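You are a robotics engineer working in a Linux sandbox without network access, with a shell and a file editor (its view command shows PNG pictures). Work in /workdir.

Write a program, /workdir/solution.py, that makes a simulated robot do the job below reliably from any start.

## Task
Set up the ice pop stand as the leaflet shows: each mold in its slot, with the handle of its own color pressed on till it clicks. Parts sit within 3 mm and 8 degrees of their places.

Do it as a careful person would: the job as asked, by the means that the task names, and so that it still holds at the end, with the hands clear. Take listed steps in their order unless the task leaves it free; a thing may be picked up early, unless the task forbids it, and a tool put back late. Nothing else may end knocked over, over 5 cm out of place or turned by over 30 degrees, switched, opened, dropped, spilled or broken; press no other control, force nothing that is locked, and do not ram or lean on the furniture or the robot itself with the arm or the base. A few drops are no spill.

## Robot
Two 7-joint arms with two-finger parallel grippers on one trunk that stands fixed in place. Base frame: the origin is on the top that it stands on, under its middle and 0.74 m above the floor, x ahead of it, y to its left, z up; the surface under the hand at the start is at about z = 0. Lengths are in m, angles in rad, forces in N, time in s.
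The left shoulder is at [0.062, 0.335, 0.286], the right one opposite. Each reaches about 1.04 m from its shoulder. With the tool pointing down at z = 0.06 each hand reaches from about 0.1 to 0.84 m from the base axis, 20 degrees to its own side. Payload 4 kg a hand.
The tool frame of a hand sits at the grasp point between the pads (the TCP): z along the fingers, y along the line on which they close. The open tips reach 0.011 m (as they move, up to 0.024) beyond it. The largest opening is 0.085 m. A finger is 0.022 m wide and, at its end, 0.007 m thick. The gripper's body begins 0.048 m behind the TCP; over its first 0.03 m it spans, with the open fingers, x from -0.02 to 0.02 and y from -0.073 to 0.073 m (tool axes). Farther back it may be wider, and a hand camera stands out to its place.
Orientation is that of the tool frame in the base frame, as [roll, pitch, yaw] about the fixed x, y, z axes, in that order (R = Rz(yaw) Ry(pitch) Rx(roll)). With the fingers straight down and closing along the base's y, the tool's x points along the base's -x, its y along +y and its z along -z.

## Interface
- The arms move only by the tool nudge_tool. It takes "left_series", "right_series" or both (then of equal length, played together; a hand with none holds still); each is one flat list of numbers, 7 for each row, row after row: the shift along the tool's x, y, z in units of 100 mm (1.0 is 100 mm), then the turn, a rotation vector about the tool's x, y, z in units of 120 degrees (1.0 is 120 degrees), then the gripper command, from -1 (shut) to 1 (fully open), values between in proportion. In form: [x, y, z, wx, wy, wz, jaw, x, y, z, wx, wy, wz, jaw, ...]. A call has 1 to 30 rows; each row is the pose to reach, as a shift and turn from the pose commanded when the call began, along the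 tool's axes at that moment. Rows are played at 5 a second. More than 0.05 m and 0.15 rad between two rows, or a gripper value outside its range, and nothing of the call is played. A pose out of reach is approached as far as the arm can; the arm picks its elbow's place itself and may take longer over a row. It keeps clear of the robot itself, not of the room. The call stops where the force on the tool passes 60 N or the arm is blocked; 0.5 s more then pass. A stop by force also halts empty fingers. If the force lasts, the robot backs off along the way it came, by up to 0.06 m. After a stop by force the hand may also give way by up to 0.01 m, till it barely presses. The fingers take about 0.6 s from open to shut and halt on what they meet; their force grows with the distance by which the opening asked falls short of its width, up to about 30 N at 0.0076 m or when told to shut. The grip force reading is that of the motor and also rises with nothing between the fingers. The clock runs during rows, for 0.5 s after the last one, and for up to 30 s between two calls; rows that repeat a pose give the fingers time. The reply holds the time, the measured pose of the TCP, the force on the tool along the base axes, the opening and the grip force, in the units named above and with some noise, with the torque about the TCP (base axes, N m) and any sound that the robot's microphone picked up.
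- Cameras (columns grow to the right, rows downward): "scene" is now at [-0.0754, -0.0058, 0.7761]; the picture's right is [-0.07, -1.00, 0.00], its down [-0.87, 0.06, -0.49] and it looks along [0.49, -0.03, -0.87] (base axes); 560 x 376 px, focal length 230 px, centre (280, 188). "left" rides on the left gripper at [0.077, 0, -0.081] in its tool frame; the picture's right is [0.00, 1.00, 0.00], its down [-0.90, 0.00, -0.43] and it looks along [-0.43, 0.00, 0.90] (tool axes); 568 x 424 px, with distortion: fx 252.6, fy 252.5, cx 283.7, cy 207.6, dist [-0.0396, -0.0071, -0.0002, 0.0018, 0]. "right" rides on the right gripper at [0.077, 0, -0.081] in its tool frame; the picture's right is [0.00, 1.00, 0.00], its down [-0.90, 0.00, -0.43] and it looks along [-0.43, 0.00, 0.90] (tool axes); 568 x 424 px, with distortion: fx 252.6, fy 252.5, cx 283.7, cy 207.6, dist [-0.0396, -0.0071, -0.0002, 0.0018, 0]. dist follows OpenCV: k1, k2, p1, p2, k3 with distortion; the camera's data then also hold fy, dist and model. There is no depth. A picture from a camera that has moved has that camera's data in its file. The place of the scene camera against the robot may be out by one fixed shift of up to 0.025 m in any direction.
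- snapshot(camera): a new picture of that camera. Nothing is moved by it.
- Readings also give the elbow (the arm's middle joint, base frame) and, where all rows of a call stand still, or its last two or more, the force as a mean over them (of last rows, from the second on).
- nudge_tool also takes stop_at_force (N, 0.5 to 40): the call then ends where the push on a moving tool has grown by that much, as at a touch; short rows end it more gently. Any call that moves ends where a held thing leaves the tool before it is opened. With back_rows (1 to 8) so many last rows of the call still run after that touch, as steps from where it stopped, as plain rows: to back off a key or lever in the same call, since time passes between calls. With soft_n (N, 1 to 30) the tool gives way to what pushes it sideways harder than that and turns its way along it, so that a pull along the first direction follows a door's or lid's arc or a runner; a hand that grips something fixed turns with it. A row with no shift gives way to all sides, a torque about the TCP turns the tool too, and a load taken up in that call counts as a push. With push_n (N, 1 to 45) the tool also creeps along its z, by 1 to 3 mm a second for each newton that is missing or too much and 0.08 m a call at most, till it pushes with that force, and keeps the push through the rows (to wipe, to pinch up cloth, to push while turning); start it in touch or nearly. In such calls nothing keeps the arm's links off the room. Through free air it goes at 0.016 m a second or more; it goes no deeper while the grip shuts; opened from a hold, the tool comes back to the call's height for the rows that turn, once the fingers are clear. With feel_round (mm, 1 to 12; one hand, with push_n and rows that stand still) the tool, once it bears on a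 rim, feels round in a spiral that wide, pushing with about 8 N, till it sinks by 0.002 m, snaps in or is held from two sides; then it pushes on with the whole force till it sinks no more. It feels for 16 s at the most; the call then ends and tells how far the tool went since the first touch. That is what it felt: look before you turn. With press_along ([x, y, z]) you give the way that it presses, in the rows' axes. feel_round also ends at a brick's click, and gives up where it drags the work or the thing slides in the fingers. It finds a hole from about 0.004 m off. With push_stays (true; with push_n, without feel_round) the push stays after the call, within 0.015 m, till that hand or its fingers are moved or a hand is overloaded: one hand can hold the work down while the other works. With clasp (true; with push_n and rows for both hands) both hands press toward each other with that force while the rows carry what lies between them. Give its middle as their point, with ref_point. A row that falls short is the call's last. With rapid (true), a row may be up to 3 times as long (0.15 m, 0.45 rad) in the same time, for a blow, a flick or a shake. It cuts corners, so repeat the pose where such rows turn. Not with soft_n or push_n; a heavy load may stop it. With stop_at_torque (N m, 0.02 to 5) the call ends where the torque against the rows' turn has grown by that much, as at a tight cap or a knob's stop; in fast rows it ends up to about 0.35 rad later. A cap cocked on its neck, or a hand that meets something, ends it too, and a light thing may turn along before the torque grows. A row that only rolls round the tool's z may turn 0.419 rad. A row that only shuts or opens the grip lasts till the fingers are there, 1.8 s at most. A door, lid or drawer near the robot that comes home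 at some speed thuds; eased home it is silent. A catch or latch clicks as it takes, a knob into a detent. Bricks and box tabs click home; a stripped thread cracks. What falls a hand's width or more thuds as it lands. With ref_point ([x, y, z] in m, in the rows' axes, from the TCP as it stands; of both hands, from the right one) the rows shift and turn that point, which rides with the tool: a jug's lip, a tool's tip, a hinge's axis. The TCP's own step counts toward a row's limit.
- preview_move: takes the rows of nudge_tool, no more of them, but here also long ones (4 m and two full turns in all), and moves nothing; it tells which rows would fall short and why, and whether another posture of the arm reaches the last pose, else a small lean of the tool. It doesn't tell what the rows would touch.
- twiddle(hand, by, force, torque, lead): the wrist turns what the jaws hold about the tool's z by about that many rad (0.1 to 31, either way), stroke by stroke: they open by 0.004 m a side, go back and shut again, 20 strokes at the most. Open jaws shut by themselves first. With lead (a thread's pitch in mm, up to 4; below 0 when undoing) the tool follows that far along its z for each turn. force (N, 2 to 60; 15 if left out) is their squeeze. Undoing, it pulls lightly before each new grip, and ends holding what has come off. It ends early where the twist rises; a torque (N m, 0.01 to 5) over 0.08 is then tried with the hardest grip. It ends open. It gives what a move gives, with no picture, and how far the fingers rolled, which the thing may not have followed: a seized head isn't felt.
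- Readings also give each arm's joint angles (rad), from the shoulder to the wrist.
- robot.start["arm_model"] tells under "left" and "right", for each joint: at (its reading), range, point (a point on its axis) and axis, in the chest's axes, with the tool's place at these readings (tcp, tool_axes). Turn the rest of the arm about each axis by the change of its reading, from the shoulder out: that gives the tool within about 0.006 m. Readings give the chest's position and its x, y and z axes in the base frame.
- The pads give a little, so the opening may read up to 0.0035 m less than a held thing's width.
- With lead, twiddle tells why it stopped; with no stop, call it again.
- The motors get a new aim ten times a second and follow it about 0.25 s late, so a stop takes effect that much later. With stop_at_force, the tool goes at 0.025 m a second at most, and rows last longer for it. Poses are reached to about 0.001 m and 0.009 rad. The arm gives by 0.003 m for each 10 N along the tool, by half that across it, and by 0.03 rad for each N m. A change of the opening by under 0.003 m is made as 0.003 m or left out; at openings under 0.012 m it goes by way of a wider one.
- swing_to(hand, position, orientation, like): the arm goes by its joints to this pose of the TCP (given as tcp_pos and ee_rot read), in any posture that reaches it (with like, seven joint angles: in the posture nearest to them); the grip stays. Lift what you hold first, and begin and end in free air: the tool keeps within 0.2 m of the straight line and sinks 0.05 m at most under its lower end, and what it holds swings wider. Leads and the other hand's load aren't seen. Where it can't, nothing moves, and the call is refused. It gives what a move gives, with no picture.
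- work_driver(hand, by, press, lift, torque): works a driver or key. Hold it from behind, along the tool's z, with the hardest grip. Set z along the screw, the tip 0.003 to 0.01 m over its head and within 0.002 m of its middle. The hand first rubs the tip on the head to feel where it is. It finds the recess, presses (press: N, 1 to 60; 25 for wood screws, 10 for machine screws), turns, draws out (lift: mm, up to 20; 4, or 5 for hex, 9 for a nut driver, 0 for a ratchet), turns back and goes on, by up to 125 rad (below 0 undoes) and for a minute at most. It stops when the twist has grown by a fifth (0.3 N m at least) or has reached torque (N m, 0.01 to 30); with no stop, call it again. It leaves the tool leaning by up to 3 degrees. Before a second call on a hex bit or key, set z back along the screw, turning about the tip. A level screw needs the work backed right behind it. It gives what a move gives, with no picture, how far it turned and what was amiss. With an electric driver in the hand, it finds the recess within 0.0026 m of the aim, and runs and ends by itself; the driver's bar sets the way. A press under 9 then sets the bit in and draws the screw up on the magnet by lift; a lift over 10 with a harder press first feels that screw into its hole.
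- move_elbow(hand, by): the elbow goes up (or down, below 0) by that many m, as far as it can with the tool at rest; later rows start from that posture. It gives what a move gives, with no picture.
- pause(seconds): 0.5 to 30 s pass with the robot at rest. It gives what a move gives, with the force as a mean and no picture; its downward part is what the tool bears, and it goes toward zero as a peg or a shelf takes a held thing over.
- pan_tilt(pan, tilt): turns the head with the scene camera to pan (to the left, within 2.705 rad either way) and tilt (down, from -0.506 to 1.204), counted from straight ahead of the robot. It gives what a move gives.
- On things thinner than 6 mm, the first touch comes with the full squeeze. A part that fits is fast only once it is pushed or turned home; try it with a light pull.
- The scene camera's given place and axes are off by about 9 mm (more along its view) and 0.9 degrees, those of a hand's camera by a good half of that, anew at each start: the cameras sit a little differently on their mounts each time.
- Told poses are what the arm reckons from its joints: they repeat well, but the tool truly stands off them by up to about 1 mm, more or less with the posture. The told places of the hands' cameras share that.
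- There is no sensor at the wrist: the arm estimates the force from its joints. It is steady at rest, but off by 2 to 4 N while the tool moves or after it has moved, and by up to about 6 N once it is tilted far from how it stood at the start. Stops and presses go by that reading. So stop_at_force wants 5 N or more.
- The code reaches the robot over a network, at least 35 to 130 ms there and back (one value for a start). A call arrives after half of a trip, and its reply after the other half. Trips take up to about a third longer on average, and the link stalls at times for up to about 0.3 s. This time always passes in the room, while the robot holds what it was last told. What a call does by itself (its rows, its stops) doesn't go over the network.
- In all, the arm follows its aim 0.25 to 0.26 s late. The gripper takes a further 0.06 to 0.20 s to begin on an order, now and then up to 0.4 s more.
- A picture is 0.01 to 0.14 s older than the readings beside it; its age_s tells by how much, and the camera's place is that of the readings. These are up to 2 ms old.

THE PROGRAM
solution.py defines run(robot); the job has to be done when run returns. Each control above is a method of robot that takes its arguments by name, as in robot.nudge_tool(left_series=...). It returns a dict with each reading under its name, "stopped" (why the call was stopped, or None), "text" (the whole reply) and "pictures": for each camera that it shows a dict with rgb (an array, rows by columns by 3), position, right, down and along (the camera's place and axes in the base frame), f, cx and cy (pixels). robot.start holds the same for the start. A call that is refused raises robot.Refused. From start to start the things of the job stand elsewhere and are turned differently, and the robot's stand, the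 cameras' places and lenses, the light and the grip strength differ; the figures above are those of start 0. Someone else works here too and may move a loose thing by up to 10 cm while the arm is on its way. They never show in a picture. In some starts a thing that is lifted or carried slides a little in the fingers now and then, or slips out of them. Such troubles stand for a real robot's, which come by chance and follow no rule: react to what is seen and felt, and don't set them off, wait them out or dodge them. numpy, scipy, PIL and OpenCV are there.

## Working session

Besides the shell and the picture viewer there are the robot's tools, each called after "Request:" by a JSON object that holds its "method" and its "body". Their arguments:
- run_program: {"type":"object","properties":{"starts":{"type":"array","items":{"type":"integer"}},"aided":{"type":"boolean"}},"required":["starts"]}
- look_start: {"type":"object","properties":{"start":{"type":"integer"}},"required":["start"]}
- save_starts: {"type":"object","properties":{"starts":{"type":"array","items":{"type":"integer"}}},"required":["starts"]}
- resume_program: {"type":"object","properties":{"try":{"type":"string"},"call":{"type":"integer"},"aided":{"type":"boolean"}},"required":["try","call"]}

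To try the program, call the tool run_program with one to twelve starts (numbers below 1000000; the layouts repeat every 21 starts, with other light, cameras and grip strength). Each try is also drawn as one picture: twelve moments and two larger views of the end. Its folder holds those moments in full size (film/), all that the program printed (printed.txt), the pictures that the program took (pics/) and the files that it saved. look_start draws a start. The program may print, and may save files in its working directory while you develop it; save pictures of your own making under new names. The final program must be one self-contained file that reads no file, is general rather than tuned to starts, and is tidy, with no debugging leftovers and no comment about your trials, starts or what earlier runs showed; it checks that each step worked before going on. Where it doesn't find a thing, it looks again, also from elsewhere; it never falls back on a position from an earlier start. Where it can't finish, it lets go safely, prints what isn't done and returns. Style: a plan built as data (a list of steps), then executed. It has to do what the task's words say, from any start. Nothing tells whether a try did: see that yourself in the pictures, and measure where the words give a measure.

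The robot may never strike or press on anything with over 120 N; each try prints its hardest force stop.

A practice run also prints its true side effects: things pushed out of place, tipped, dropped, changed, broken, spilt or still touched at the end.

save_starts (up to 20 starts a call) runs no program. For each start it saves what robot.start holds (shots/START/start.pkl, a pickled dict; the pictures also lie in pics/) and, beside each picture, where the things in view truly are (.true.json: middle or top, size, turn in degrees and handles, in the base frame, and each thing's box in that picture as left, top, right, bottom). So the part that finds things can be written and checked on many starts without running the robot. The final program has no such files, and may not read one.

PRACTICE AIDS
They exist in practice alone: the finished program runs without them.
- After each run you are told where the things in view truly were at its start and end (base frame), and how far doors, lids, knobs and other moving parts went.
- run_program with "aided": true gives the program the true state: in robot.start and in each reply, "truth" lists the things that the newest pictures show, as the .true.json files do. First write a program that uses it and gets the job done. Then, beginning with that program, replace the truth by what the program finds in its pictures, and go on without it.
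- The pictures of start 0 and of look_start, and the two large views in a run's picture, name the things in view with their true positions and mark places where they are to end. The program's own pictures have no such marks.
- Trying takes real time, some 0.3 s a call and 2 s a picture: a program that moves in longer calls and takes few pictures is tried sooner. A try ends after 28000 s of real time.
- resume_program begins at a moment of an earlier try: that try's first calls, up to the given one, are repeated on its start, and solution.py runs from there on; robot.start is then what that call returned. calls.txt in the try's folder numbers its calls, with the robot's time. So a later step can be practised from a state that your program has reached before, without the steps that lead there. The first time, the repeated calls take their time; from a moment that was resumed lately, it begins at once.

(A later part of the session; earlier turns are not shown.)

```bash
cd /workdir && ls && wc -l src/*.py && cat src/_head.py src/a_math.py src/b_shapes.py src/c_kin.py
```

```text
__pycache__
build.sh
cal0.py
core.py
data.py
dev.py
devtail.py
fix0.pkl
geo2.py
handgeo.py
kin_check.py
lib0.py
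mkdev.sh
pics
px.pkl
runs
shape0.py
sheet.py
shots
solution.py
src
start0
t1.py
t2.py
t3.py
t4.py
t5.py
t6.py
t7.py
t8.py
t9.py
truths.pkl
v
vis0.py
   11 src/_head.py
   78 src/a_math.py
  103 src/b_shapes.py
   65 src/c_kin.py
  200 src/d_arm.py
  145 src/e_view.py
   70 src/f_stand.py
   69 src/g_fixtures.py
   28 src/h_colour.py
   46 src/h_kinds.py
  144 src/i_parts.py
   53 src/j_bench.py
   71 src/k_crew.py
  123 src/l_planner.py
  312 src/m_job.py
 1518 total
"""Sets up the ice pop stand as its leaflet shows."""

from contextlib import suppress
from functools import cached_property, partial
from itertools import islice

import cv2
import numpy as np
from scipy import ndimage
from scipy.optimize import linear_sum_assignment
from scipy.spatial.transform import Rotation
# ---------------------------------------------------------------- geometry

MM = 0.001
X, Y, Z = np.eye(3)


class Trouble(Exception):
    """A step did not work out; it may be tried again after another look."""


def unit(v):
    return v / np.maximum(np.linalg.norm(v, axis=-1, keepdims=True), 1e-12)


def frame(R=np.eye(3), p=(0, 0, 0)):
    """Homogeneous transforms from rotations and positions (both may be batches)."""
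    R, p = np.asarray(R, float), np.asarray(p, float)
    T = np.zeros(np.broadcast_shapes(R.shape[:-2], p.shape[:-1]) + (4, 4))
    T[..., :3, :3], T[..., :3, 3], T[..., 3, 3] = R, p, 1
    return T


def shift(p):
    return frame(p=p)


def turn(w):
    """Rotation matrices from rotation vectors."""
    w = np.asarray(w, float)
    return Rotation.from_rotvec(w.reshape(-1, 3)).as_matrix().reshape(w.shape + (3,))


def spin(axis, degrees):
    return frame(turn(np.multiply.outer(np.radians(degrees), axis)))


def rotvec(R):
    R = R[..., :3, :3]
    return Rotation.from_matrix(R.reshape(-1, 3, 3)).as_rotvec().reshape(R.shape[:-1])


def nudged(T, step):
    """T shifted by step[:3] and turned about its own origin by step[3:], in the outer frame."""
    return frame(turn(step[..., 3:]) @ T[..., :3, :3], T[..., :3, 3] + step[..., :3])


def difference(A, B):
    """The step that takes A to B."""
    w = rotvec(B[..., :3, :3] @ np.swapaxes(A[..., :3, :3], -1, -2))
    return np.concatenate([B[..., :3, 3] - A[..., :3, 3], w], -1)


def apart(A, B):
    """Distance (m) and angle (degrees) between two poses."""
    d = difference(A, B)
    return np.linalg.norm(d[..., :3], axis=-1), np.degrees(np.linalg.norm(d[..., 3:], axis=-1))


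def inv(T):
    R = np.swapaxes(T[..., :3, :3], -1, -2)
    return frame(R, -(R @ T[..., :3, 3:])[..., 0])


def carry(T, P):
    """Points P (n, 3) through the transforms T."""
    return P @ np.swapaxes(T[..., :3, :3], -1, -2) + T[..., None, :3, 3]


def grid(*axes):
    return np.stack(np.meshgrid(*axes, indexing="ij"), -1).reshape(-1, len(axes))


def wrap(angle):
    return (angle + np.pi) % (2 * np.pi) - np.pi


FLIP = spin(Z, 180)
DOWN = spin(Y, 180)
# ---------------------------------------------------------------- shapes

class Solids:
    """A set of boxes with rounded edges: poses, half sizes and rounding radii."""

    def __init__(self, T, half, radius):
        self.T, self.half, self.radius = T, half, radius

    @staticmethod
    def boxes(*spans):
        """From spans (x0, x1, y0, y1, z0, z1) in mm."""
        s = np.sort(np.array(spans, float).reshape(-1, 3, 2)) * MM
        return Solids(shift(s.mean(2)), np.diff(s)[..., 0] / 2, np.zeros(len(s)))

    @staticmethod
    def rod(a, b, radius):
        z = unit(b - a + 1e-9 * Z)
        x = unit(np.cross(z, X if abs(z[0]) < 0.7 else Y))
        T = frame(np.c_[x, np.cross(z, x), z], (a + b) / 2)
        return Solids(T[None], Z[None] * np.linalg.norm(b - a) / 2, np.array([radius]))

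    @staticmethod
    def join(sets):
        sets = [Solids.boxes(), *sets]
        return Solids(*(np.concatenate([getattr(s, k) for s in sets]) for k in ("T", "half", "radius")))

    def __add__(self, other):
        return Solids.join([self, other])

    def __getitem__(self, keep):
        return Solids(self.T[keep], self.half[keep], self.radius[keep])

    def at(self, T):
        return Solids(T @ self.T, self.half, self.radius)

    def local(self, P):
        R, p = self.T[:, :3, :3], self.T[:, :3, 3]
        return (P @ R.transpose(1, 2, 0).reshape(3, -1)).reshape(len(P), 3, len(p)) - np.einsum("bi,bij->jb", p, R)

    def gaps(self, P):
        """Signed distance of each point from each box."""
        d = np.abs(self.local(P)) - self.half.T
        return np.sqrt((np.maximum(d, 0) ** 2).sum(1)) + np.minimum(d.max(1), 0) - self.radius

    def distance(self, P, within=0.03):
        """Distance of the points (..., 3) from the nearest box; exact up to `within`."""
        flat = P.reshape(-1, 3)
        result = np.full(len(flat), float(within))
        cells = np.floor(flat / 0.08).astype(int) @ [1, 1000, 1000000] if len(flat) > 3000 else np.zeros(len(flat))
        order = np.argsort(cells, kind="stable")
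        for group in np.split(order, np.flatnonzero(np.diff(cells[order])) + 1) if len(flat) else ():
            low, high = flat[group].min(0), flat[group].max(0)
            near = self.gaps((low + high)[None] / 2)[0] < np.linalg.norm(high - low) / 2 + within
            if near.any():
                result[group] = np.minimum(self[near].gaps(flat[group]).min(1), within)
        return result.reshape(P.shape[:-1])

    def hide(self, eye, P, grow=0.0):
        """Whether each point is hidden from the eye by a box."""
        start, half = self.local(eye[None]), self.half.T + self.radius + grow
        ray = self.local(P) - start + 1e-12
        a, b = (-half - start) / ray, (half - start) / ray
        enter, leave = np.minimum(a, b).max(1), np.maximum(a, b).min(1)
        return ((enter < leave) & (enter < 1) & (enter > 0)).any(1)

    def skin(self, spacing):
        """Points on the faces of the boxes."""
        points = []
        for T, half, step in zip(self.T, self.half, np.broadcast_to(spacing, len(self.T))):
            g = grid(*(np.linspace(-1, 1, int(np.ceil(2 * h / step)) + 1) for h in half))
            points.append(carry(T, g[np.abs(g).max(1) > 0.999] * half))
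        return np.vstack(points)


def loft(*sections):
    """Corners of a convex body through rounded rectangles (half x, half y, corner radius, z), in mm."""
    angle = np.radians(np.add.outer([0, 90, 180, 270], [0, 30, 60, 90])).ravel()
    sx, sy = np.repeat([[1, -1, -1, 1], [1, 1, -1, -1]], 4, axis=1)
    return MM * np.vstack([np.c_[sx * (a - r) + r * np.cos(angle), sy * (b - r) + r * np.sin(angle), z + 0 * angle]
                           for a, b, r, z in sections])


def finger_tip(gap):
    """How far the finger tips reach beyond the TCP at this opening."""
    return np.sqrt(0.057 ** 2 - (gap / 2 - 0.0063) ** 2) - 0.033


def hand_solids(gap):
    """The gripper and its camera in the tool frame; the two pads come first."""
    g, t = gap / 2 / MM, finger_tip(gap) / MM
    finger = [(11, g, g + 7, t - 38, t), (8, g + 7, g + 13, t - 42, t - 6), (19.5, g + 1, g + 31, t - 58, t - 41),
              (19.5, g - 3, max(g + 32, 50), t - 74, t - 58), (19.5, 20, max(g + 32, 64), -92, t - 74)]
    spans = [(-x, x, side * y0, side * y1, z0, z1) for x, y0, y1, z0, z1 in finger for side in (1, -1)]
    return Solids.boxes(*spans, (-20, 20, -42, 42, -100, -48), (-36, 36, -36, 36, -200, -99),
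                        (-60, -28, -14, 14, -122, -82), (28, 76, -47, 47, -176, -131), (36, 100, -14, 14, -124, -82))


def hand_points(gap, coarse=False):
    return hand_solids(gap).skin(0.04 if coarse else MM * np.r_[[5.5] * 4, 11, 11, [20] * 11])


FULL_GAP = 0.0852
TRUNK = Solids.rod(0 * Z, 0.85 * Z, 0.052)
# ---------------------------------------------------------------- kinematics

class Chain:
    """Forward and inverse kinematics of one arm, from the robot's own arm model."""

    ROLLS = np.array([0, -0.45, 0.45, -0.9, 0.9, -1.35, 1.35])

    def __init__(self, model, chest):
        self.low, self.high = np.array(model["range"]).T
        self.axis = unit(np.array(model["axis"]) @ chest[:3, :3].T)
        self.point = carry(chest, np.array(model["point"]))
        self.tool = chest @ frame(Rotation.from_matrix(np.array(model["tool_axes"]).T).as_matrix(), model["tcp"])
        self.point, self.axis, self.tool = self.forward(-np.array(model["at"]))
        self.shoulder = np.r_[self.point[0, :2], self.point[1, 2]]
        self.upper, self.lower, self.reach = np.diff(np.r_[self.point[1::2, 2], self.tool[2, 3]])

    def forward(self, q):
        """Joint points, joint axes and tool pose for joint angles q (..., 7)."""
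        R, p = np.eye(3), np.zeros(3)
        points, axes = np.empty(q.shape + (3,)), np.empty(q.shape + (3,))
        for j, (axis, point) in enumerate(zip(self.axis, self.point)):
            points[..., j, :], axes[..., j, :] = R @ point + p, R @ axis
            K, a = np.cross(np.eye(3), axis), q[..., j, None, None]
            R = R @ (np.eye(3) + np.sin(a) * K + (1 - np.cos(a)) * (K @ K))
            p = points[..., j, :] - R @ point
        return points, axes, frame(R, p) @ self.tool

    def follow(self, q, T, rounds=3):
        """The least joint motion from q that brings the tool to T, and whether it gets there."""
        for k in range(rounds + 1):
            points, axes, tool = self.forward(q)
            error = difference(tool, T)
            if k == rounds:
                return q, (np.abs(error) < [MM, MM, MM, 0.005, 0.005, 0.005]).all(-1) & (self.slack(q) > 0.05)
            J = np.concatenate([np.cross(axes, tool[..., None, :3, 3] - points), axes], -1)
            step = J @ np.linalg.solve(np.swapaxes(J, -1, -2) @ J + 1e-4 * np.eye(6), error[..., None])
            q = q + np.clip(step[..., 0], -0.3, 0.3)

    def slack(self, q):
        return np.minimum(q - self.low, self.high - q).min(-1)

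    def postures(self, T):
        """Elbow-up solutions for the poses T (n, 4, 4): index of the pose and joint angles of each."""
        if not len(T):
            return np.zeros(0, int), np.zeros((0, 7))
        index, roll, side = grid(np.arange(len(T)), self.ROLLS, [1, -1]).T
        index = index.astype(int)
        w = T[index, :3, 3] - self.reach * T[index, :3, 2] - self.shoulder
        bend = ((w ** 2).sum(1) - self.upper ** 2 - self.lower ** 2) / (2 * self.upper * self.lower)
        elbow = np.arccos(np.clip(bend, -1, 1))
        vx, vy = self.lower * np.sin(elbow) * [np.cos(roll), np.sin(roll)]
        vz = self.upper + self.lower * np.cos(elbow)
        rise = w[:, 2] / np.hypot(vx, vz)
        lean = np.arccos(np.clip(rise, -1, 1)) - np.arctan2(vx, vz)
        swivel = np.arctan2(w[:, 1], w[:, 0]) - np.arctan2(vy, vx * np.cos(lean) + vz * np.sin(lean))
        arm = turn(np.outer(swivel, Z)) @ turn(np.outer(lean, Y)) @ turn(np.outer(roll, Z)) @ turn(np.outer(elbow, Y))
        M = np.swapaxes(arm, 1, 2) @ T[index, :3, :3] @ self.tool[:3, :3].T
        wrist = (np.arctan2(side * M[:, 1, 2], side * M[:, 0, 2]), side * np.arccos(np.clip(M[:, 2, 2], -1, 1)),
                 np.arctan2(side * M[:, 2, 1], -side * M[:, 2, 0]))
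        q = wrap(np.stack([swivel, lean, roll, elbow, *wrist], 1)) * np.sign(self.axis.sum(1))
        keep = (np.abs(bend) < 0.97) & (np.abs(rise) < 1) & (self.slack(q) > 0.03)
        if not keep.any():
            return index[keep], q[keep]
        q, good = self.follow(q[keep], T[index[keep]])
        return index[keep][good], q[good]
```

```bash
cd /workdir && cat src/d_arm.py src/e_view.py
```

```text
# ---------------------------------------------------------------- one arm

class Arm:
    """Collision checks, routes and motions of one arm."""

    # Balls along upper arm, forearm and wrist: (link, share of its length, radius).
    BALLS = np.array([(0, .15, .062), (0, .3, .052), (0, .45, .05), (0, .6, .05), (0, .75, .056), (0, .88, .064),
                      (0, 1, .068), (1, .17, .062), (1, .34, .052), (1, .5, .046), (1, .67, .044), (1, .84, .052),
                      (1, 1, .056), (2, .15, .052), (2, .3, .044)])
    EFFORT = np.array([1.0, 1.2, 0.7, 0.8, 0.4, 0.5, 0.25])

    def __init__(self, name, link):
        self.name, self.link, self.other = name, link, None
        chest = frame(np.array(link.reading["chest axes"]).T, link.reading["chest position"])
        self.chain = Chain(link.reading["arm_model"][name], chest)
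        top = self.chain.shoulder
        self.column = Solids.rod(top * [1, 1, 0], top, 0.048) + Solids.rod(top - 0.05 * Z, top, 0.066)
        self.camera = Camera(name)
        self.mount = inv(self.pose) @ told_pose(link.reading["pictures"][name])
        self.jaw = 2 * self.gap / FULL_GAP - 1
        self.load = self.hold = self.way_back = None

    def read(self, key):
        return np.array(self.link.reading[f"{self.name}_{key}"], float)

    @property
    def q(self):
        return self.read("joint angles")

    @property
    def gap(self):
        return float(np.clip(self.read("finger_gap"), 0, FULL_GAP))

    @property
    def pose(self):
        return frame(Rotation.from_euler("xyz", self.read("ee_rot")).as_matrix(), self.read("tcp_pos"))

    def solids(self, q=None):
        """The whole arm as an obstacle, as it stands or in the posture q."""
        points, _, tool = self.chain.forward(self.q if q is None else q)
        shoulder, elbow, wrist = points[1::2]
        tool = self.pose if q is None else tool
        rods = [(shoulder, elbow, 0.055), (elbow, elbow, 0.068), (elbow, wrist, 0.05), (wrist, wrist, 0.056),
                (wrist, wrist + 0.12 * tool[:3, 2], 0.044)]
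        return Solids.join([hand_solids(self.gap).at(tool), self.column] + [Solids.rod(*rod) for rod in rods])

    def cargo(self):
        """Points on the hand and on what it holds, in the tool frame."""
        points = hand_points(self.gap, coarse=True)
        return points if self.load is None else np.vstack([points, carry(self.hold, self.load.kind.skin)])

    def room(self, q, world, cargo):
        """Free space (up to 0.03 m) round the arm and the given tool-frame points in the postures q (n, 7)."""
        points, _, tool = self.chain.forward(q)
        knots = np.concatenate([points[:, 1::2], tool[:, None, :3, 3]], 1)
        link, share, radius = self.BALLS.T
        link = link.astype(int)
        balls = knots[:, link] + share[:, None] * (knots[:, link + 1] - knots[:, link])
        hand = carry(tool, cargo)
        free = [world.distance(balls, 0.1) - radius, self.column.distance(balls[:, 8:], 0.1) - radius[8:],
                (world + self.column).distance(hand)]
        outer, size = np.concatenate([balls[:, 12:], hand], 1), np.r_[radius[12:], np.zeros(len(cargo))]
        along = unit(knots[:, 1] - knots[:, 0])[:, None]
        rel = outer - knots[:, :1]
        rel = rel - along * np.clip((rel * along).sum(2, keepdims=True), 0, self.chain.upper)
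        free.append(np.linalg.norm(rel, axis=2) - size - 0.055)
        return np.concatenate(free, 1).min(1)

    def strain(self, q):
        """A cost for postures near joint limits, with a straight wrist or with the elbow far out."""
        slack = np.minimum(q - self.chain.low, self.chain.high - q)
        return (3 * np.maximum(0.35 - slack, 0).sum(-1) + np.maximum(0.35 - np.abs(q[..., 5]), 0)
                + 0.25 * np.abs(q[..., 2]) + 0.4 * (q[..., 5] < 0))

    def travel(self, q, start=None):
        return np.linalg.norm((q - (self.q if start is None else start)) * self.EFFORT, axis=-1)

    def choices(self, poses, costs, world, need=0.015):
        """Free postures for the poses, cheapest first, each with the index of its pose."""
        index, q = self.chain.postures(poses)
        order = np.argsort(costs[index] + self.strain(q) + 0.5 * self.travel(q))
        cargo = self.cargo()
        for some in np.array_split(order, len(order) // 40 + 1) if len(order) else ():
            for k in some[self.room(q[some], world, cargo) > need]:
                yield index[k], q[k]

    def ways(self, poses, costs, backs, world, need=0.008):
        """For the poses, cheapest first: their index and free postures from the shift `backs` away up to them."""
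        for k, q in islice(self.choices(poses, costs, world, need), 150):
            path, good = self.line(shift(backs[k]) @ poses[k], q)
            if good and self.room(path, world, self.cargo()).min() > need:
                yield k, np.vstack([path[::-1], q])

    def route(self, goal, world):
        """Postures that lead to the goal by straight, free lines in joint space."""
        start, cargo = self.q, self.cargo()
        ends = np.array([start, goal])
        tight = np.minimum(self.room(ends, world, cargo) - 2 * MM, 0.02)

        def free(a, b):
            q = np.linspace(a, b, int(self.travel(b, a) / 0.03) + 2)
            need = np.min([t + 0.04 * self.travel(q, end) for t, end in zip(tight, ends)], 0)
            return all((self.room(q[k::4], world, cargo) >= np.minimum(need[k::4], 0.02)).all()
                       for k in (2, 0, 1, 3) if k < len(q))

        if free(start, goal):
            return [goal]
        random = np.random.default_rng(0)
        trees = [[[start]], [[goal]]]
        for k in range(240):
            grow, meet = trees[k % 2], trees[1 - k % 2]
            aim = start + random.random() * (goal - start) + random.normal(size=7) * (0.2 + k / 300) - [0, 0.2, 0, 0.2, 0, 0, 0]
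            aim = np.clip(aim, self.chain.low + 0.15, self.chain.high - 0.15)
            if self.room(aim[None], world, cargo)[0] < 0.02:
                continue
            branch = min(grow, key=lambda b: self.travel(aim, b[-1]))
            if not free(branch[-1], aim):
                continue
            grow.append(branch + [aim])
            for mate in sorted(meet, key=lambda b: self.travel(aim, b[-1]))[:2]:
                if free(aim, mate[-1]):
                    path = (grow[-1] + mate[::-1])[::1 if k % 2 == 0 else -1]
                    short, i = [], 0
                    while i < len(path) - 1:
                        i = next(j for j in range(len(path) - 1, i, -1) if j == i + 1 or free(path[i], path[j]))
                        short.append(path[i])
                    return short
        raise Trouble(f"no free route for the {self.name} arm")

    def go(self, goal, world):
        """Swings to the posture, in legs over which the tool stays close to a straight line."""
        path = self.route(goal, world)
        while path and self.travel(path[-1]) > 0.002:
            start = self.q
            line = self.chain.forward(np.linspace(start, path[0], 13))[2][:, :3, 3]
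            bow = np.linalg.norm(line - np.linspace(line[0], line[-1], 13), axis=1).max()
            if bow > 0.12 or line[:, 2].min() < min(line[0, 2], line[-1, 2]) - 0.03:
                path.insert(0, (start + path[0]) / 2)
                continue
            q = path.pop(0)
            points, _, T = self.chain.forward(q)
            self.link.call("swing_to", hand=self.name, position=T[:3, 3].tolist(), like=q.tolist(),
                           orientation=Rotation.from_matrix(T[:3, :3]).as_euler("xyz").tolist())
            if self.link.stopped or np.linalg.norm(self.chain.forward(self.q)[0] - points, axis=1).max() > 0.06:
                raise Trouble(f"the {self.name} arm did not arrive: {self.link.stopped}")

    def line(self, T, q=None, start=None):
        """Postures along the straight way to T, and whether the arm can follow it."""
        q = self.q if q is None else q
        start = self.chain.forward(q)[2] if start is None else start
        step = difference(start, T)
        count = int(np.max(np.abs(step) / [0.025, 0.025, 0.025, 0.15, 0.15, 0.15])) + 1
        path, good = [], True
        for k in range(1, count + 1):
            q, ok = self.chain.follow(q, nudged(start, step * k / count), 2)
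            path.append(q)
            good = good & ok
        return np.array(path), good

    def slide(self, T, pace=0.02, rest=0, **options):
        """Moves the tool straight to T, by `pace` a row; returns why it was stopped, if it was."""
        step = difference(np.eye(4), inv(self.pose) @ T)
        count = int(max(np.linalg.norm(step[:3]) / pace, np.linalg.norm(step[3:]) / 0.1)) + 1
        if count + rest > 30:
            return self.slide(self.pose @ nudged(np.eye(4), step / 2), pace, **options) or self.slide(T, pace, rest, **options)
        share = np.minimum(np.arange(1, count + rest + 1) / count, 1)
        rows = np.c_[np.outer(share, step / np.repeat([0.1, np.radians(120)], 3)), np.full(len(share), self.jaw)]
        self.link.call("nudge_tool", **{f"{self.name}_series": rows.ravel().tolist()}, **options)
        return self.link.stopped

    def take(self, part, hold):
        if part.holder is not None:
            part.holder.load = None
        self.load, self.hold, part.holder, part.installed = part, hold, self, False

    def release(self, gap):
        part = self.load
        part.place, part.holder, self.load = part.pose, None, None
        self.set_gap(gap)

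    def set_gap(self, gap):
        """Drives the fingers to this opening (0 shuts them with full force)."""
        self.jaw = float(np.clip(2 * gap / FULL_GAP - 1, -1, 1))
        self.link.call("nudge_tool", **{f"{self.name}_series": [0, 0, 0, 0, 0, 0, self.jaw] * 3})


class Link:
    """The calls to the robot and its newest readings."""

    def __init__(self, robot):
        self.robot, self.reading, self.stopped, self.text = robot, dict(robot.start), None, ""

    def call(self, name, **arguments):
        try:
            reply = getattr(self.robot, name)(**arguments)
        except self.robot.Refused as why:
            raise Trouble(f"{name} was refused: {why}")
        self.reading.update(reply)
        self.stopped, self.text = reply["stopped"], reply["text"]
        return reply
# ---------------------------------------------------------------- pictures

class Camera:
    """What has been learnt about one camera: its offset from its told place, and its white."""

    def __init__(self, name):
        self.name, self.fix, self.white = name, np.eye(4), np.ones(3)


def told_pose(picture):
    axes = Rotation.from_matrix(np.c_[picture["right"], picture["down"], picture["along"]])
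    return frame(axes.as_matrix(), picture["position"])


class View:
    """A picture freed of lens distortion, with the robot as it stood when it was taken."""

    def __init__(self, picture, camera, robot, tools):
        self.camera, self.robot, self.tools = camera, robot, tools
        self.K = np.array([[picture["f"], 0, picture["cx"]], [0, picture.get("fy", picture["f"]), picture["cy"]], Z])
        self.rgb = cv2.undistort(picture["rgb"], self.K, np.array(picture.get("dist", np.zeros(5)))) / np.float32(255)
        self.size = np.array(self.rgb.shape[1::-1])
        self.told = told_pose(picture)
        self.pale = cv2.GaussianBlur(self.rgb.min(2), (0, 0), 0.6)

    @property
    def pose(self):
        return self.told @ self.camera.fix

    @property
    def eye(self):
        return self.pose[:3, 3]

    @cached_property
    def paint(self):
        return paints(self.rgb, self.camera.white)

    @cached_property
    def veil(self):
        """The pixels in which the robot hides the table."""
        uv = grid(np.arange(2, self.size[1], 5), np.arange(2, self.size[0], 5))[:, ::-1]
        rays = self.rays(uv)
        ends = self.eye + rays * np.minimum(self.eye[2] / np.maximum(-rays[:, 2:], 0.01), 1)
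        coarse = self.robot.hide(self.eye, ends, MM).reshape(len(range(2, self.size[1], 5)), -1)
        return cv2.resize(coarse.astype(np.uint8), tuple(self.size), interpolation=cv2.INTER_NEAREST) > 0

    def rays(self, uv):
        return unit(np.c_[uv, np.ones(len(uv))] @ np.linalg.inv(self.K).T @ self.pose[:3, :3].T)

    def project(self, P, T=np.eye(4), pose=None):
        """Pixels of the points P of a body at T; T and the camera's pose may be batches."""
        h = carry(frame(self.K) @ inv(self.pose if pose is None else pose) @ T, P)
        return np.where(h[..., 2:] > 0.01, h[..., :2] / np.maximum(h[..., 2:], 0.01), -1000.0)

    def within(self, uv, border=3):
        return ((uv >= border) & (uv < self.size - 1 - border)).all(-1)

    def shows(self, P, blockers=Solids.boxes()):
        """Whether the points lie in the picture with nothing in front of them."""
        return self.within(self.project(P)) & ~(self.robot + blockers).hide(self.eye, P, MM)

    def pick(self, image, uv):
        """The nearest pixels."""
        u, v = np.moveaxis(np.clip(uv + 0.5, 0, self.size - 1).astype(int), -1, 0)
        return image[v, u]

    @staticmethod
    def scan(image, uv, normals, offsets):
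        """Profiles of the image through the pixels uv along the normals."""
        lines = (uv[:, None] + offsets[:, None] * normals[:, None]).astype(np.float32)
        if not len(lines):
            return np.zeros(lines.shape[:2] + image.shape[2:])
        return cv2.remap(image, lines, None, cv2.INTER_LINEAR, borderMode=cv2.BORDER_REPLICATE)


def solve(misses, spread, step, slack):
    """Robust least squares: the step, about as large as `spread` at most, that makes the misses (pixels) small."""
    size = len(spread)
    for _ in range(4):
        r = misses(step + np.vstack([np.zeros(size), 1e-6 * np.eye(size)]))
        J = (r[1:] - r[0]) / 1e-6 * spread[:, None]
        weighted = J / (1 + (r[0] / slack) ** 2) / (2 * slack) ** 2
        step = step - spread * np.linalg.solve(weighted @ J.T + np.eye(size), weighted @ r[0] + step / spread)
    return step


class Marks:
    """Edges found in one view: points of a body, and where the picture shows them."""

    def __init__(self, view, points, normals, pixels, found):
        self.view, self.sought = view, len(found)
        self.points, self.normals, self.pixels = points[found], normals[found], pixels[found]

    def misses(self, T, pose=None):
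        return ((self.view.project(self.points, T, pose) - self.pixels) * self.normals).sum(-1)


class Fit:
    """A pose fitted to the edges that `measure` finds; a held body's pose is in its holder's tool frame."""

    def __init__(self, start, views, measure, spread, reaches, holder=None):
        anchors = [np.eye(4) if holder is None else view.tools[holder.name] for view in views]

        def misses(step):
            return np.concatenate([m.misses(A @ nudged(start, step)) for m, A in zip(self.marks, anchors)], -1)

        step = np.zeros(6)
        for reach in reaches:
            self.marks = [measure(view, A @ nudged(start, step), reach) for view, A in zip(views, anchors)]
            step = solve(misses, spread, step, max(0.5, reach / 4))
        self.pose = nudged(start, step)
        self.sought = np.array([m.sought for m in self.marks])
        self.hits = np.array([(np.abs(m.misses(A @ self.pose)) < 1.3).sum() for m, A in zip(self.marks, anchors)])
        self.support = self.hits.sum() / (self.sought.sum() + 10)
        self.merit = self.hits.sum() * self.support ** 2


def placed(places):
    """Poses on the table from (x, y, degrees); at 0 degrees a thing's x points to the robot's right."""
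    places = np.asarray(places, float)
    return shift(places * [1, 1, 0]) @ spin(Z, places[..., 2] - 90)


def place_of(T):
    return np.array([T[0, 3], T[1, 3], np.degrees(np.arctan2(T[1, 1], T[0, 1]))])


def best_place(score, middle, reach, step):
    """The pose on the table with the highest score, sought from coarse to fine, and that score."""
    middle, reach, step = np.array([middle, reach, step], float)
    for _ in range(3):
        places = middle + grid(*(np.arange(-r, r + s / 2, s) for r, s in zip(reach, step)))
        values = np.concatenate([score(placed(some)) for some in np.array_split(places, len(places) // 2000 + 1)])
        middle, reach, step = places[values.argmax()], step, step / 3
    return placed(middle), values.max()


def outline(half_x, half_y, z, spacing, corner=5):
    """Points (m) along the sides of a rectangle given in mm, and their outward normals."""
    rows = [(t, s * half_y, z, 0, s, 0) for s in (1, -1)
            for t in np.linspace(corner - half_x, half_x - corner, int(2 * half_x / spacing) + 1)]
    rows += [(s * half_x, t, z, s, 0, 0) for s in (1, -1)
             for t in np.linspace(corner - half_y, half_y - corner, int(2 * half_y / spacing) + 1)]
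    rows = np.array(rows, float)
    return rows[:, :3] * MM, rows[:, 3:]
```

```bash
cd /workdir && cat src/f_stand.py src/g_fixtures.py src/h_colour.py src/h_kinds.py
```

```text
# ---------------------------------------------------------------- the stand

class Stand:
    """The stand: x along its rows to the right, y from its front row to its back row, z up from the table."""

    TOP, FLOOR = 0.048, 0.004
    SLOTS = np.array([(x, y, 0) for y in (31, -31) for x in (-72, 0, 72)]) * MM
    BODY = Solids.boxes((-117, 117, -60, 60, 0, 48))
    RIM, HOLE = outline(117, 60, 48, 5), outline(21.65, 11.95, 48, 4)
    EDGES = np.vstack([RIM[0], (SLOTS[:, None] + HOLE[0]).reshape(-1, 3)])
    OUTWARD = np.vstack([RIM[1], np.tile(-HOLE[1], (6, 1))])
    FLAT = np.array([0.02, 0.02, 1e-5, 1e-5, 1e-5, 0.2])

    @classmethod
    def match(cls, view, middle, reach):
        """A rough pose from the white top with its darker holes and surroundings."""
        points, outward = cls.EDGES[::6], cls.OUTWARD[::6] * 7 * MM
        pale = cv2.GaussianBlur(view.pale, (0, 0), 1.0)

        def score(T):
            inner, outer = view.project(points - outward, T), view.project(points + outward, T)
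            step = (view.pick(pale, inner) - view.pick(pale, outer)) * (view.within(inner) & view.within(outer))
            return np.clip(step, -0.2, 0.2).mean(-1) / 0.2

        return best_place(score, (*middle, 0), (*reach, 36), (0.008, 0.008, 6))

    @classmethod
    def edges(cls, view, T, reach, blockers=Solids.boxes()):
        """Where the white top ends near each of its edges."""
        shown = view.shows(carry(T, cls.EDGES), blockers) & view.shows(carry(T, cls.EDGES - 3 * MM * cls.OUTWARD), blockers)
        points, outward = cls.EDGES[shown], cls.OUTWARD[shown]
        uv = view.project(points, T)
        normals = unit(view.project(points + MM * np.cross(Z, outward), T) - uv)[:, ::-1] * [-1, 1]
        offsets = np.arange(-reach - 1, reach + 1.1, 0.25)
        profile = view.scan(view.pale, uv, normals, offsets)
        fall = profile[:, :-8] - profile[:, 8:]
        white = profile[:, :-8] > 0.75 * profile.max(1, keepdims=True)
        best = (np.minimum(fall, 0.3) * white + 0.1 * fall).argmax(1)
        peak = np.maximum(fall - 0.5 * fall[np.arange(len(uv)), best, None], 0) * (np.abs(np.arange(fall.shape[1]) - best[:, None]) < 7)
        found = fall[np.arange(len(uv)), best] > 0.04
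        offset = peak @ offsets[4:-4] / (peak.sum(1) + 1e-9)
        return Marks(view, points, normals, uv + offset[:, None] * normals, found)

    @classmethod
    def calibrate(cls, views, middle):
        """Finds the camera's true place on its mount, and the stand, from views of the empty stand."""
        camera = views[0].camera
        camera.fix = np.eye(4)
        loose = np.array([0.02, 0.02, 0.02, 0.05, 0.05, 0.2])
        fits = [Fit(cls.match(view, middle, (0.13, 0.13))[0], [view], cls.edges, loose, (8, 6, 4, 3, 2)) for view in views]
        start = placed(place_of(fits[-1].pose))
        marks = [fit.marks[0] for fit in fits]

        def misses(step):
            fix, T = nudged(np.eye(4), step[..., :6]), nudged(start, step[..., 6:])
            return [m.misses(T, m.view.told @ fix) for m in marks]

        step = np.zeros(12)
        for slack in (12, 4, 1.5, 0.5):
            step = solve(lambda s: np.concatenate(misses(s), -1), np.r_[[0.008] * 3, [0.015] * 3, cls.FLAT], step, slack)
        camera.fix, T = nudged(np.eye(4), step[:6]), nudged(start, step[6:])
        agreement = [(np.abs(r) < 1.3).sum() / (m.sought + 10) for r, m in zip(misses(step), marks)]
        camera.white = cls.white(views, T)
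        return T, np.array(agreement)

    @classmethod
    def white(cls, views, T):
        """The colour in which the views show its white top."""
        top = cls.EDGES - 4 * MM * cls.OUTWARD
        return np.median(np.vstack([view.pick(view.rgb, view.project(top, T)) for view in views]), 0).clip(0.1)
# ---------------------------------------------------------------- table, trays and leaflet

def match_table(view):
    """The pose of the wooden top, which is more strongly tinted than all round it."""
    points, outward = outline(550, 380, 0, 30)
    tint = cv2.GaussianBlur(1 - view.rgb.min(2) / (view.rgb.max(2) + 0.02), (0, 0), 1.0)

    def score(T):
        pairs = [[view.project(points + s * d * outward, T) for s in (-1, 1)] for d in (0.012, 0.03)]
        steps = [(view.pick(tint, inner) - view.pick(tint, outer)) * view.within(outer) for inner, outer in pairs]
        return np.clip(steps, -0.2, 0.2).mean((0, 2)) / 0.2

    return best_place(score, (0.33, 0, 0), (0.12, 0.2, 4), (0.01, 0.01, 2))


def tray_solids(posts):
    """A tray with its rim and six posts (for handles) or collars (for molds)."""
    a, b, height = (9.5, 5.5, 36) if posts else (23, 13, 12)
    return Solids.boxes((-135, 135, -85, 85, 0, 4), (-135, -131, -85, 85, 0, 14), (131, 135, -85, 85, 0, 14),
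                        (-135, 135, -85, -81, 0, 14), (-135, 135, 81, 85, 0, 14),
                        *((x - a, x + a, y - b, y + b, 0, height) for x in (-88, 0, 88) for y in (-42, 42)))


def match_tray(views, middle):
    """The pose of a grey tray on the wood."""
    points, outward = outline(135, 85, 14, 14)
    tints = [np.minimum(1 - view.rgb.min(2) / (view.rgb.max(2) + 0.02), 0.5) for view in views]
    tints = [np.where(view.veil, np.nan, cv2.GaussianBlur(tint, (0, 0), 1.0)) for view, tint in zip(views, tints)]

    def score(T, gaps):
        steps = []
        for view, tint in zip(views, tints):
            inner, outer = (view.project(points + gap * outward, T) for gap in gaps)
            step = np.clip(view.pick(tint, outer) - view.pick(tint, inner), -0.25, 0.25)
            steps.append(np.nan_to_num(step) * view.within(inner) * view.within(outer))
        return np.mean(steps, (0, 2)) / 0.25

    T, value = best_place(partial(score, gaps=(-0.008, 0.014)), (*middle, 0), (0.12, 0.12, 30), (0.012, 0.012, 6))
    return best_place(partial(score, gaps=(-0.002, 0.002)), place_of(T), (0.012, 0.012, 4), (0.003, 0.003, 1))[0], value


class Leaflet:
    """The leaflet, a tent of card; its panel "from above" shows which colour goes in which slot."""

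    FACE = shift((0, -0.093, 0)) @ spin(X, 70)
    PATCHES = np.array([(x, y, 0) for y in (82, 47) for x in (82, 123, 164)]) * MM
    BODY = (Solids.boxes((-210, 210, 0, 284, -6, 1)).at(FACE) + Solids.boxes((-210, 210, 0, 284, -6, 1)).at(FLIP @ FACE)
            + Solids.boxes((-210, 210, -45, 45, 0, 130)))

    @classmethod
    def read(cls, view):
        """Its pose, the colours of the slots, and how sure the least sure of them is."""
        paint = np.stack([view.paint[colour] for colour in COLOURS], -1)
        painted = paint.max(2)
        inside = carry(cls.FACE, (cls.PATCHES[:, None] + grid([-9, 0, 9], [-4, 4], [0]) * MM).reshape(-1, 3))
        between = carry(cls.FACE, np.vstack([cls.PATCHES + [0, s * 0.0175, 0] for s in (1, -1)]
                                            + [cls.PATCHES + [s * 0.0205, 0, 0] for s in (1, -1)]))

        def shares(T):
            return view.pick(paint, view.project(inside, T)).reshape(T.shape[:-2] + (6, 6, 6)).mean(-2)

        def score(T):
            share = shares(T)
            return share.max(-1).mean(-1) + share.max(-2).mean(-1) - view.pick(painted, view.project(between, T)).mean(-1)

        T = best_place(score, (0.58, 0, 0), (0.13, 0.32, 24), (0.007, 0.007, 8))[0]
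        share = shares(T)
        slots, colours = linear_sum_assignment(-share)
        return T, [COLOURS[k] for k in colours], share[slots, colours].min()
# ---------------------------------------------------------------- colours

COLOURS = ("red", "orange", "yellow", "green", "blue", "purple")


def paints(rgb, white):
    """For each colour, how much every pixel looks like it: 0 to 1, with 0.5 at the border of the class."""
    glare = np.interp((rgb[..., 0] > 0.98).mean(), [0.03, 0.2], [0, 1])
    rgb = cv2.GaussianBlur(rgb, (0, 0), 0.7) * (white.max() / white).astype(np.float32)
    hue, tint, light = np.moveaxis(cv2.cvtColor(rgb, cv2.COLOR_RGB2HSV), -1, 0)
    tint = tint * light / (light + 0.02)
    redness = rgb[..., 0] - rgb[..., 1]

    def band(low, high, soft):
        return ((high - low) / 2 - np.abs((hue - (low + high) / 2 + 180) % 360 - 180)) / soft

    # The wood has the hue of the orange parts, but less tint and, at its reddest, less red over green.
    wood = redness[(band(22, 40, 1) > 0) & (tint > 0.4) & (tint < 0.64)]
    reddest = np.percentile(wood, 98) if len(wood) > 5000 else 0.3
    vivid = np.maximum((tint - 0.72) / 0.14, (redness - np.minimum(0.47 * light + 0.01, max(reddest, 0.22) + 0.035)) / 0.1)
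    bright_yellow = np.minimum((hue - 45) / 12, (tint - 0.35 - 0.25 * glare) / 0.3)
    margins = {"red": (band(-18, 11, 10), (tint - 0.4) / 0.3),
               "orange": (band(11, 36, 8), vivid),
               "yellow": (band(36, 70, 10), np.maximum((tint - 0.68) / 0.2, bright_yellow)),
               "green": (band(75, 150, 30), (tint - 0.25) / 0.3),
               "blue": (band(190, 245, 25), (tint - 0.25) / 0.3),
               "purple": (band(250, 335, 30), (tint - 0.22) / 0.3)}
    return {name: np.clip(0.5 + np.minimum(*pair), 0, 1).astype(np.float32) for name, pair in margins.items()}
# ---------------------------------------------------------------- molds and handles

class Kind:
    """The shape of a part about its middle (z up when installed, x along its width) and the ways to grip it.

    Sizes are in mm from the part's lower end. A pinch is (closing axis, height, width, depths of the
    finger tips beyond it, cost, whether the part can be installed with it). `pauses` are the heights
    above its seat at which the part is looked at on its way in.
    """

    def __init__(self, name, length, hulls, boxes, pinches, pauses):
        self.name, self.length, self.pauses = name, length * MM, np.array(pauses) * MM
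        middle = Z * self.length / 2
        self.hulls = [loft(*sections) - middle for sections in hulls]
        self.solids = Solids.boxes(*boxes).at(shift(-middle))
        self.skin = self.solids.skin(0.012)
        corners = np.vstack([hull[1::4] for hull in self.hulls])
        self.cloud = np.vstack([corners * [0.85, 0.8, 0.98], np.outer(np.linspace(-0.8, 0.8, 9), middle)])
        grasps = []
        for axis, height, width, depths, cost, final in pinches:
            for lean, depth, side in grid(np.arange(-168, 181, 12), depths, [0, 180]):
                T = (shift(height * MM * Z - middle) @ spin(axis, lean) @ spin(Z, side + 90 * axis[0]) @ DOWN
                     @ shift((depth * MM - finger_tip(width * MM)) * Z))
                grasps.append((T, width * MM, cost + (max(depths) - depth) / 8, final and abs(lean) < 40, abs(lean)))
        self.grasps, self.widths, self.costs, self.final, self.leans = map(np.array, zip(*grasps))


MOLD = Kind("mold", 82,
            hulls=[[(18.5, 8.5, 3, 0), (23, 13, 5, 82)]],
            boxes=[(-20, 20, -10, 10, 0, 28), (-21.5, 21.5, -11.5, 11.5, 28, 55), (-23, 23, -13, 13, 55, 82)],
            pinches=[(Y, 74, 26, [14], 0, True), (X, 74, 46, [14], 1, True),
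                     (X, 18, 40, [5, 8, 12], 0.3, False), (X, 32, 41.5, [5, 8, 12], 0, False),
                     (Y, 18, 20, [8, 14], 0.3, False), (Y, 32, 21.5, [8, 14], 0, False)],
            pauses=[53])
HANDLE = Kind("handle", 102,
              hulls=[[(4, 1.5, 1, 0), (6, 2, 1.5, 4), (6, 2, 1.5, 50)],
                     [(17.5, 8, 3, 49), (19.5, 9.5, 3, 51), (19.5, 9.5, 3, 56)],
                     [(25, 15, 3, 55), (27, 17, 3, 61)],
                     [(8, 4.75, 4, 60), (11.5, 5.3, 4, 90), (10.5, 5.3, 4, 97.5), (6, 4, 2, 102)]],
              boxes=[(-6, 6, -2, 2, 0, 49), (-19.5, 19.5, -9.5, 9.5, 49, 55), (-27, 27, -17, 17, 55, 61),
                     (-9.5, 9.5, -5, 5, 61, 78), (-11.5, 11.5, -5.3, 5.3, 78, 102)],
              pinches=[(Y, 86, 10.6, [16, 19], 0, True), (X, 86, 23, [16, 19], 2.5, True),
                       (X, 57, 54, [2, 7, 12], 0, False), (Y, 57, 34, [2, 7, 12], 0, False),
                       *((X, z, 12, [5, 7, 10], cost, False) for z, cost in ((12, 1.2), (22, 0.7), (31, 0.4))),
                       *((Y, z, 4, [5, 7, 10], cost, False) for z, cost in ((12, 1.2), (22, 0.7), (31, 0.4)))],
              pauses=[65, 16])
```

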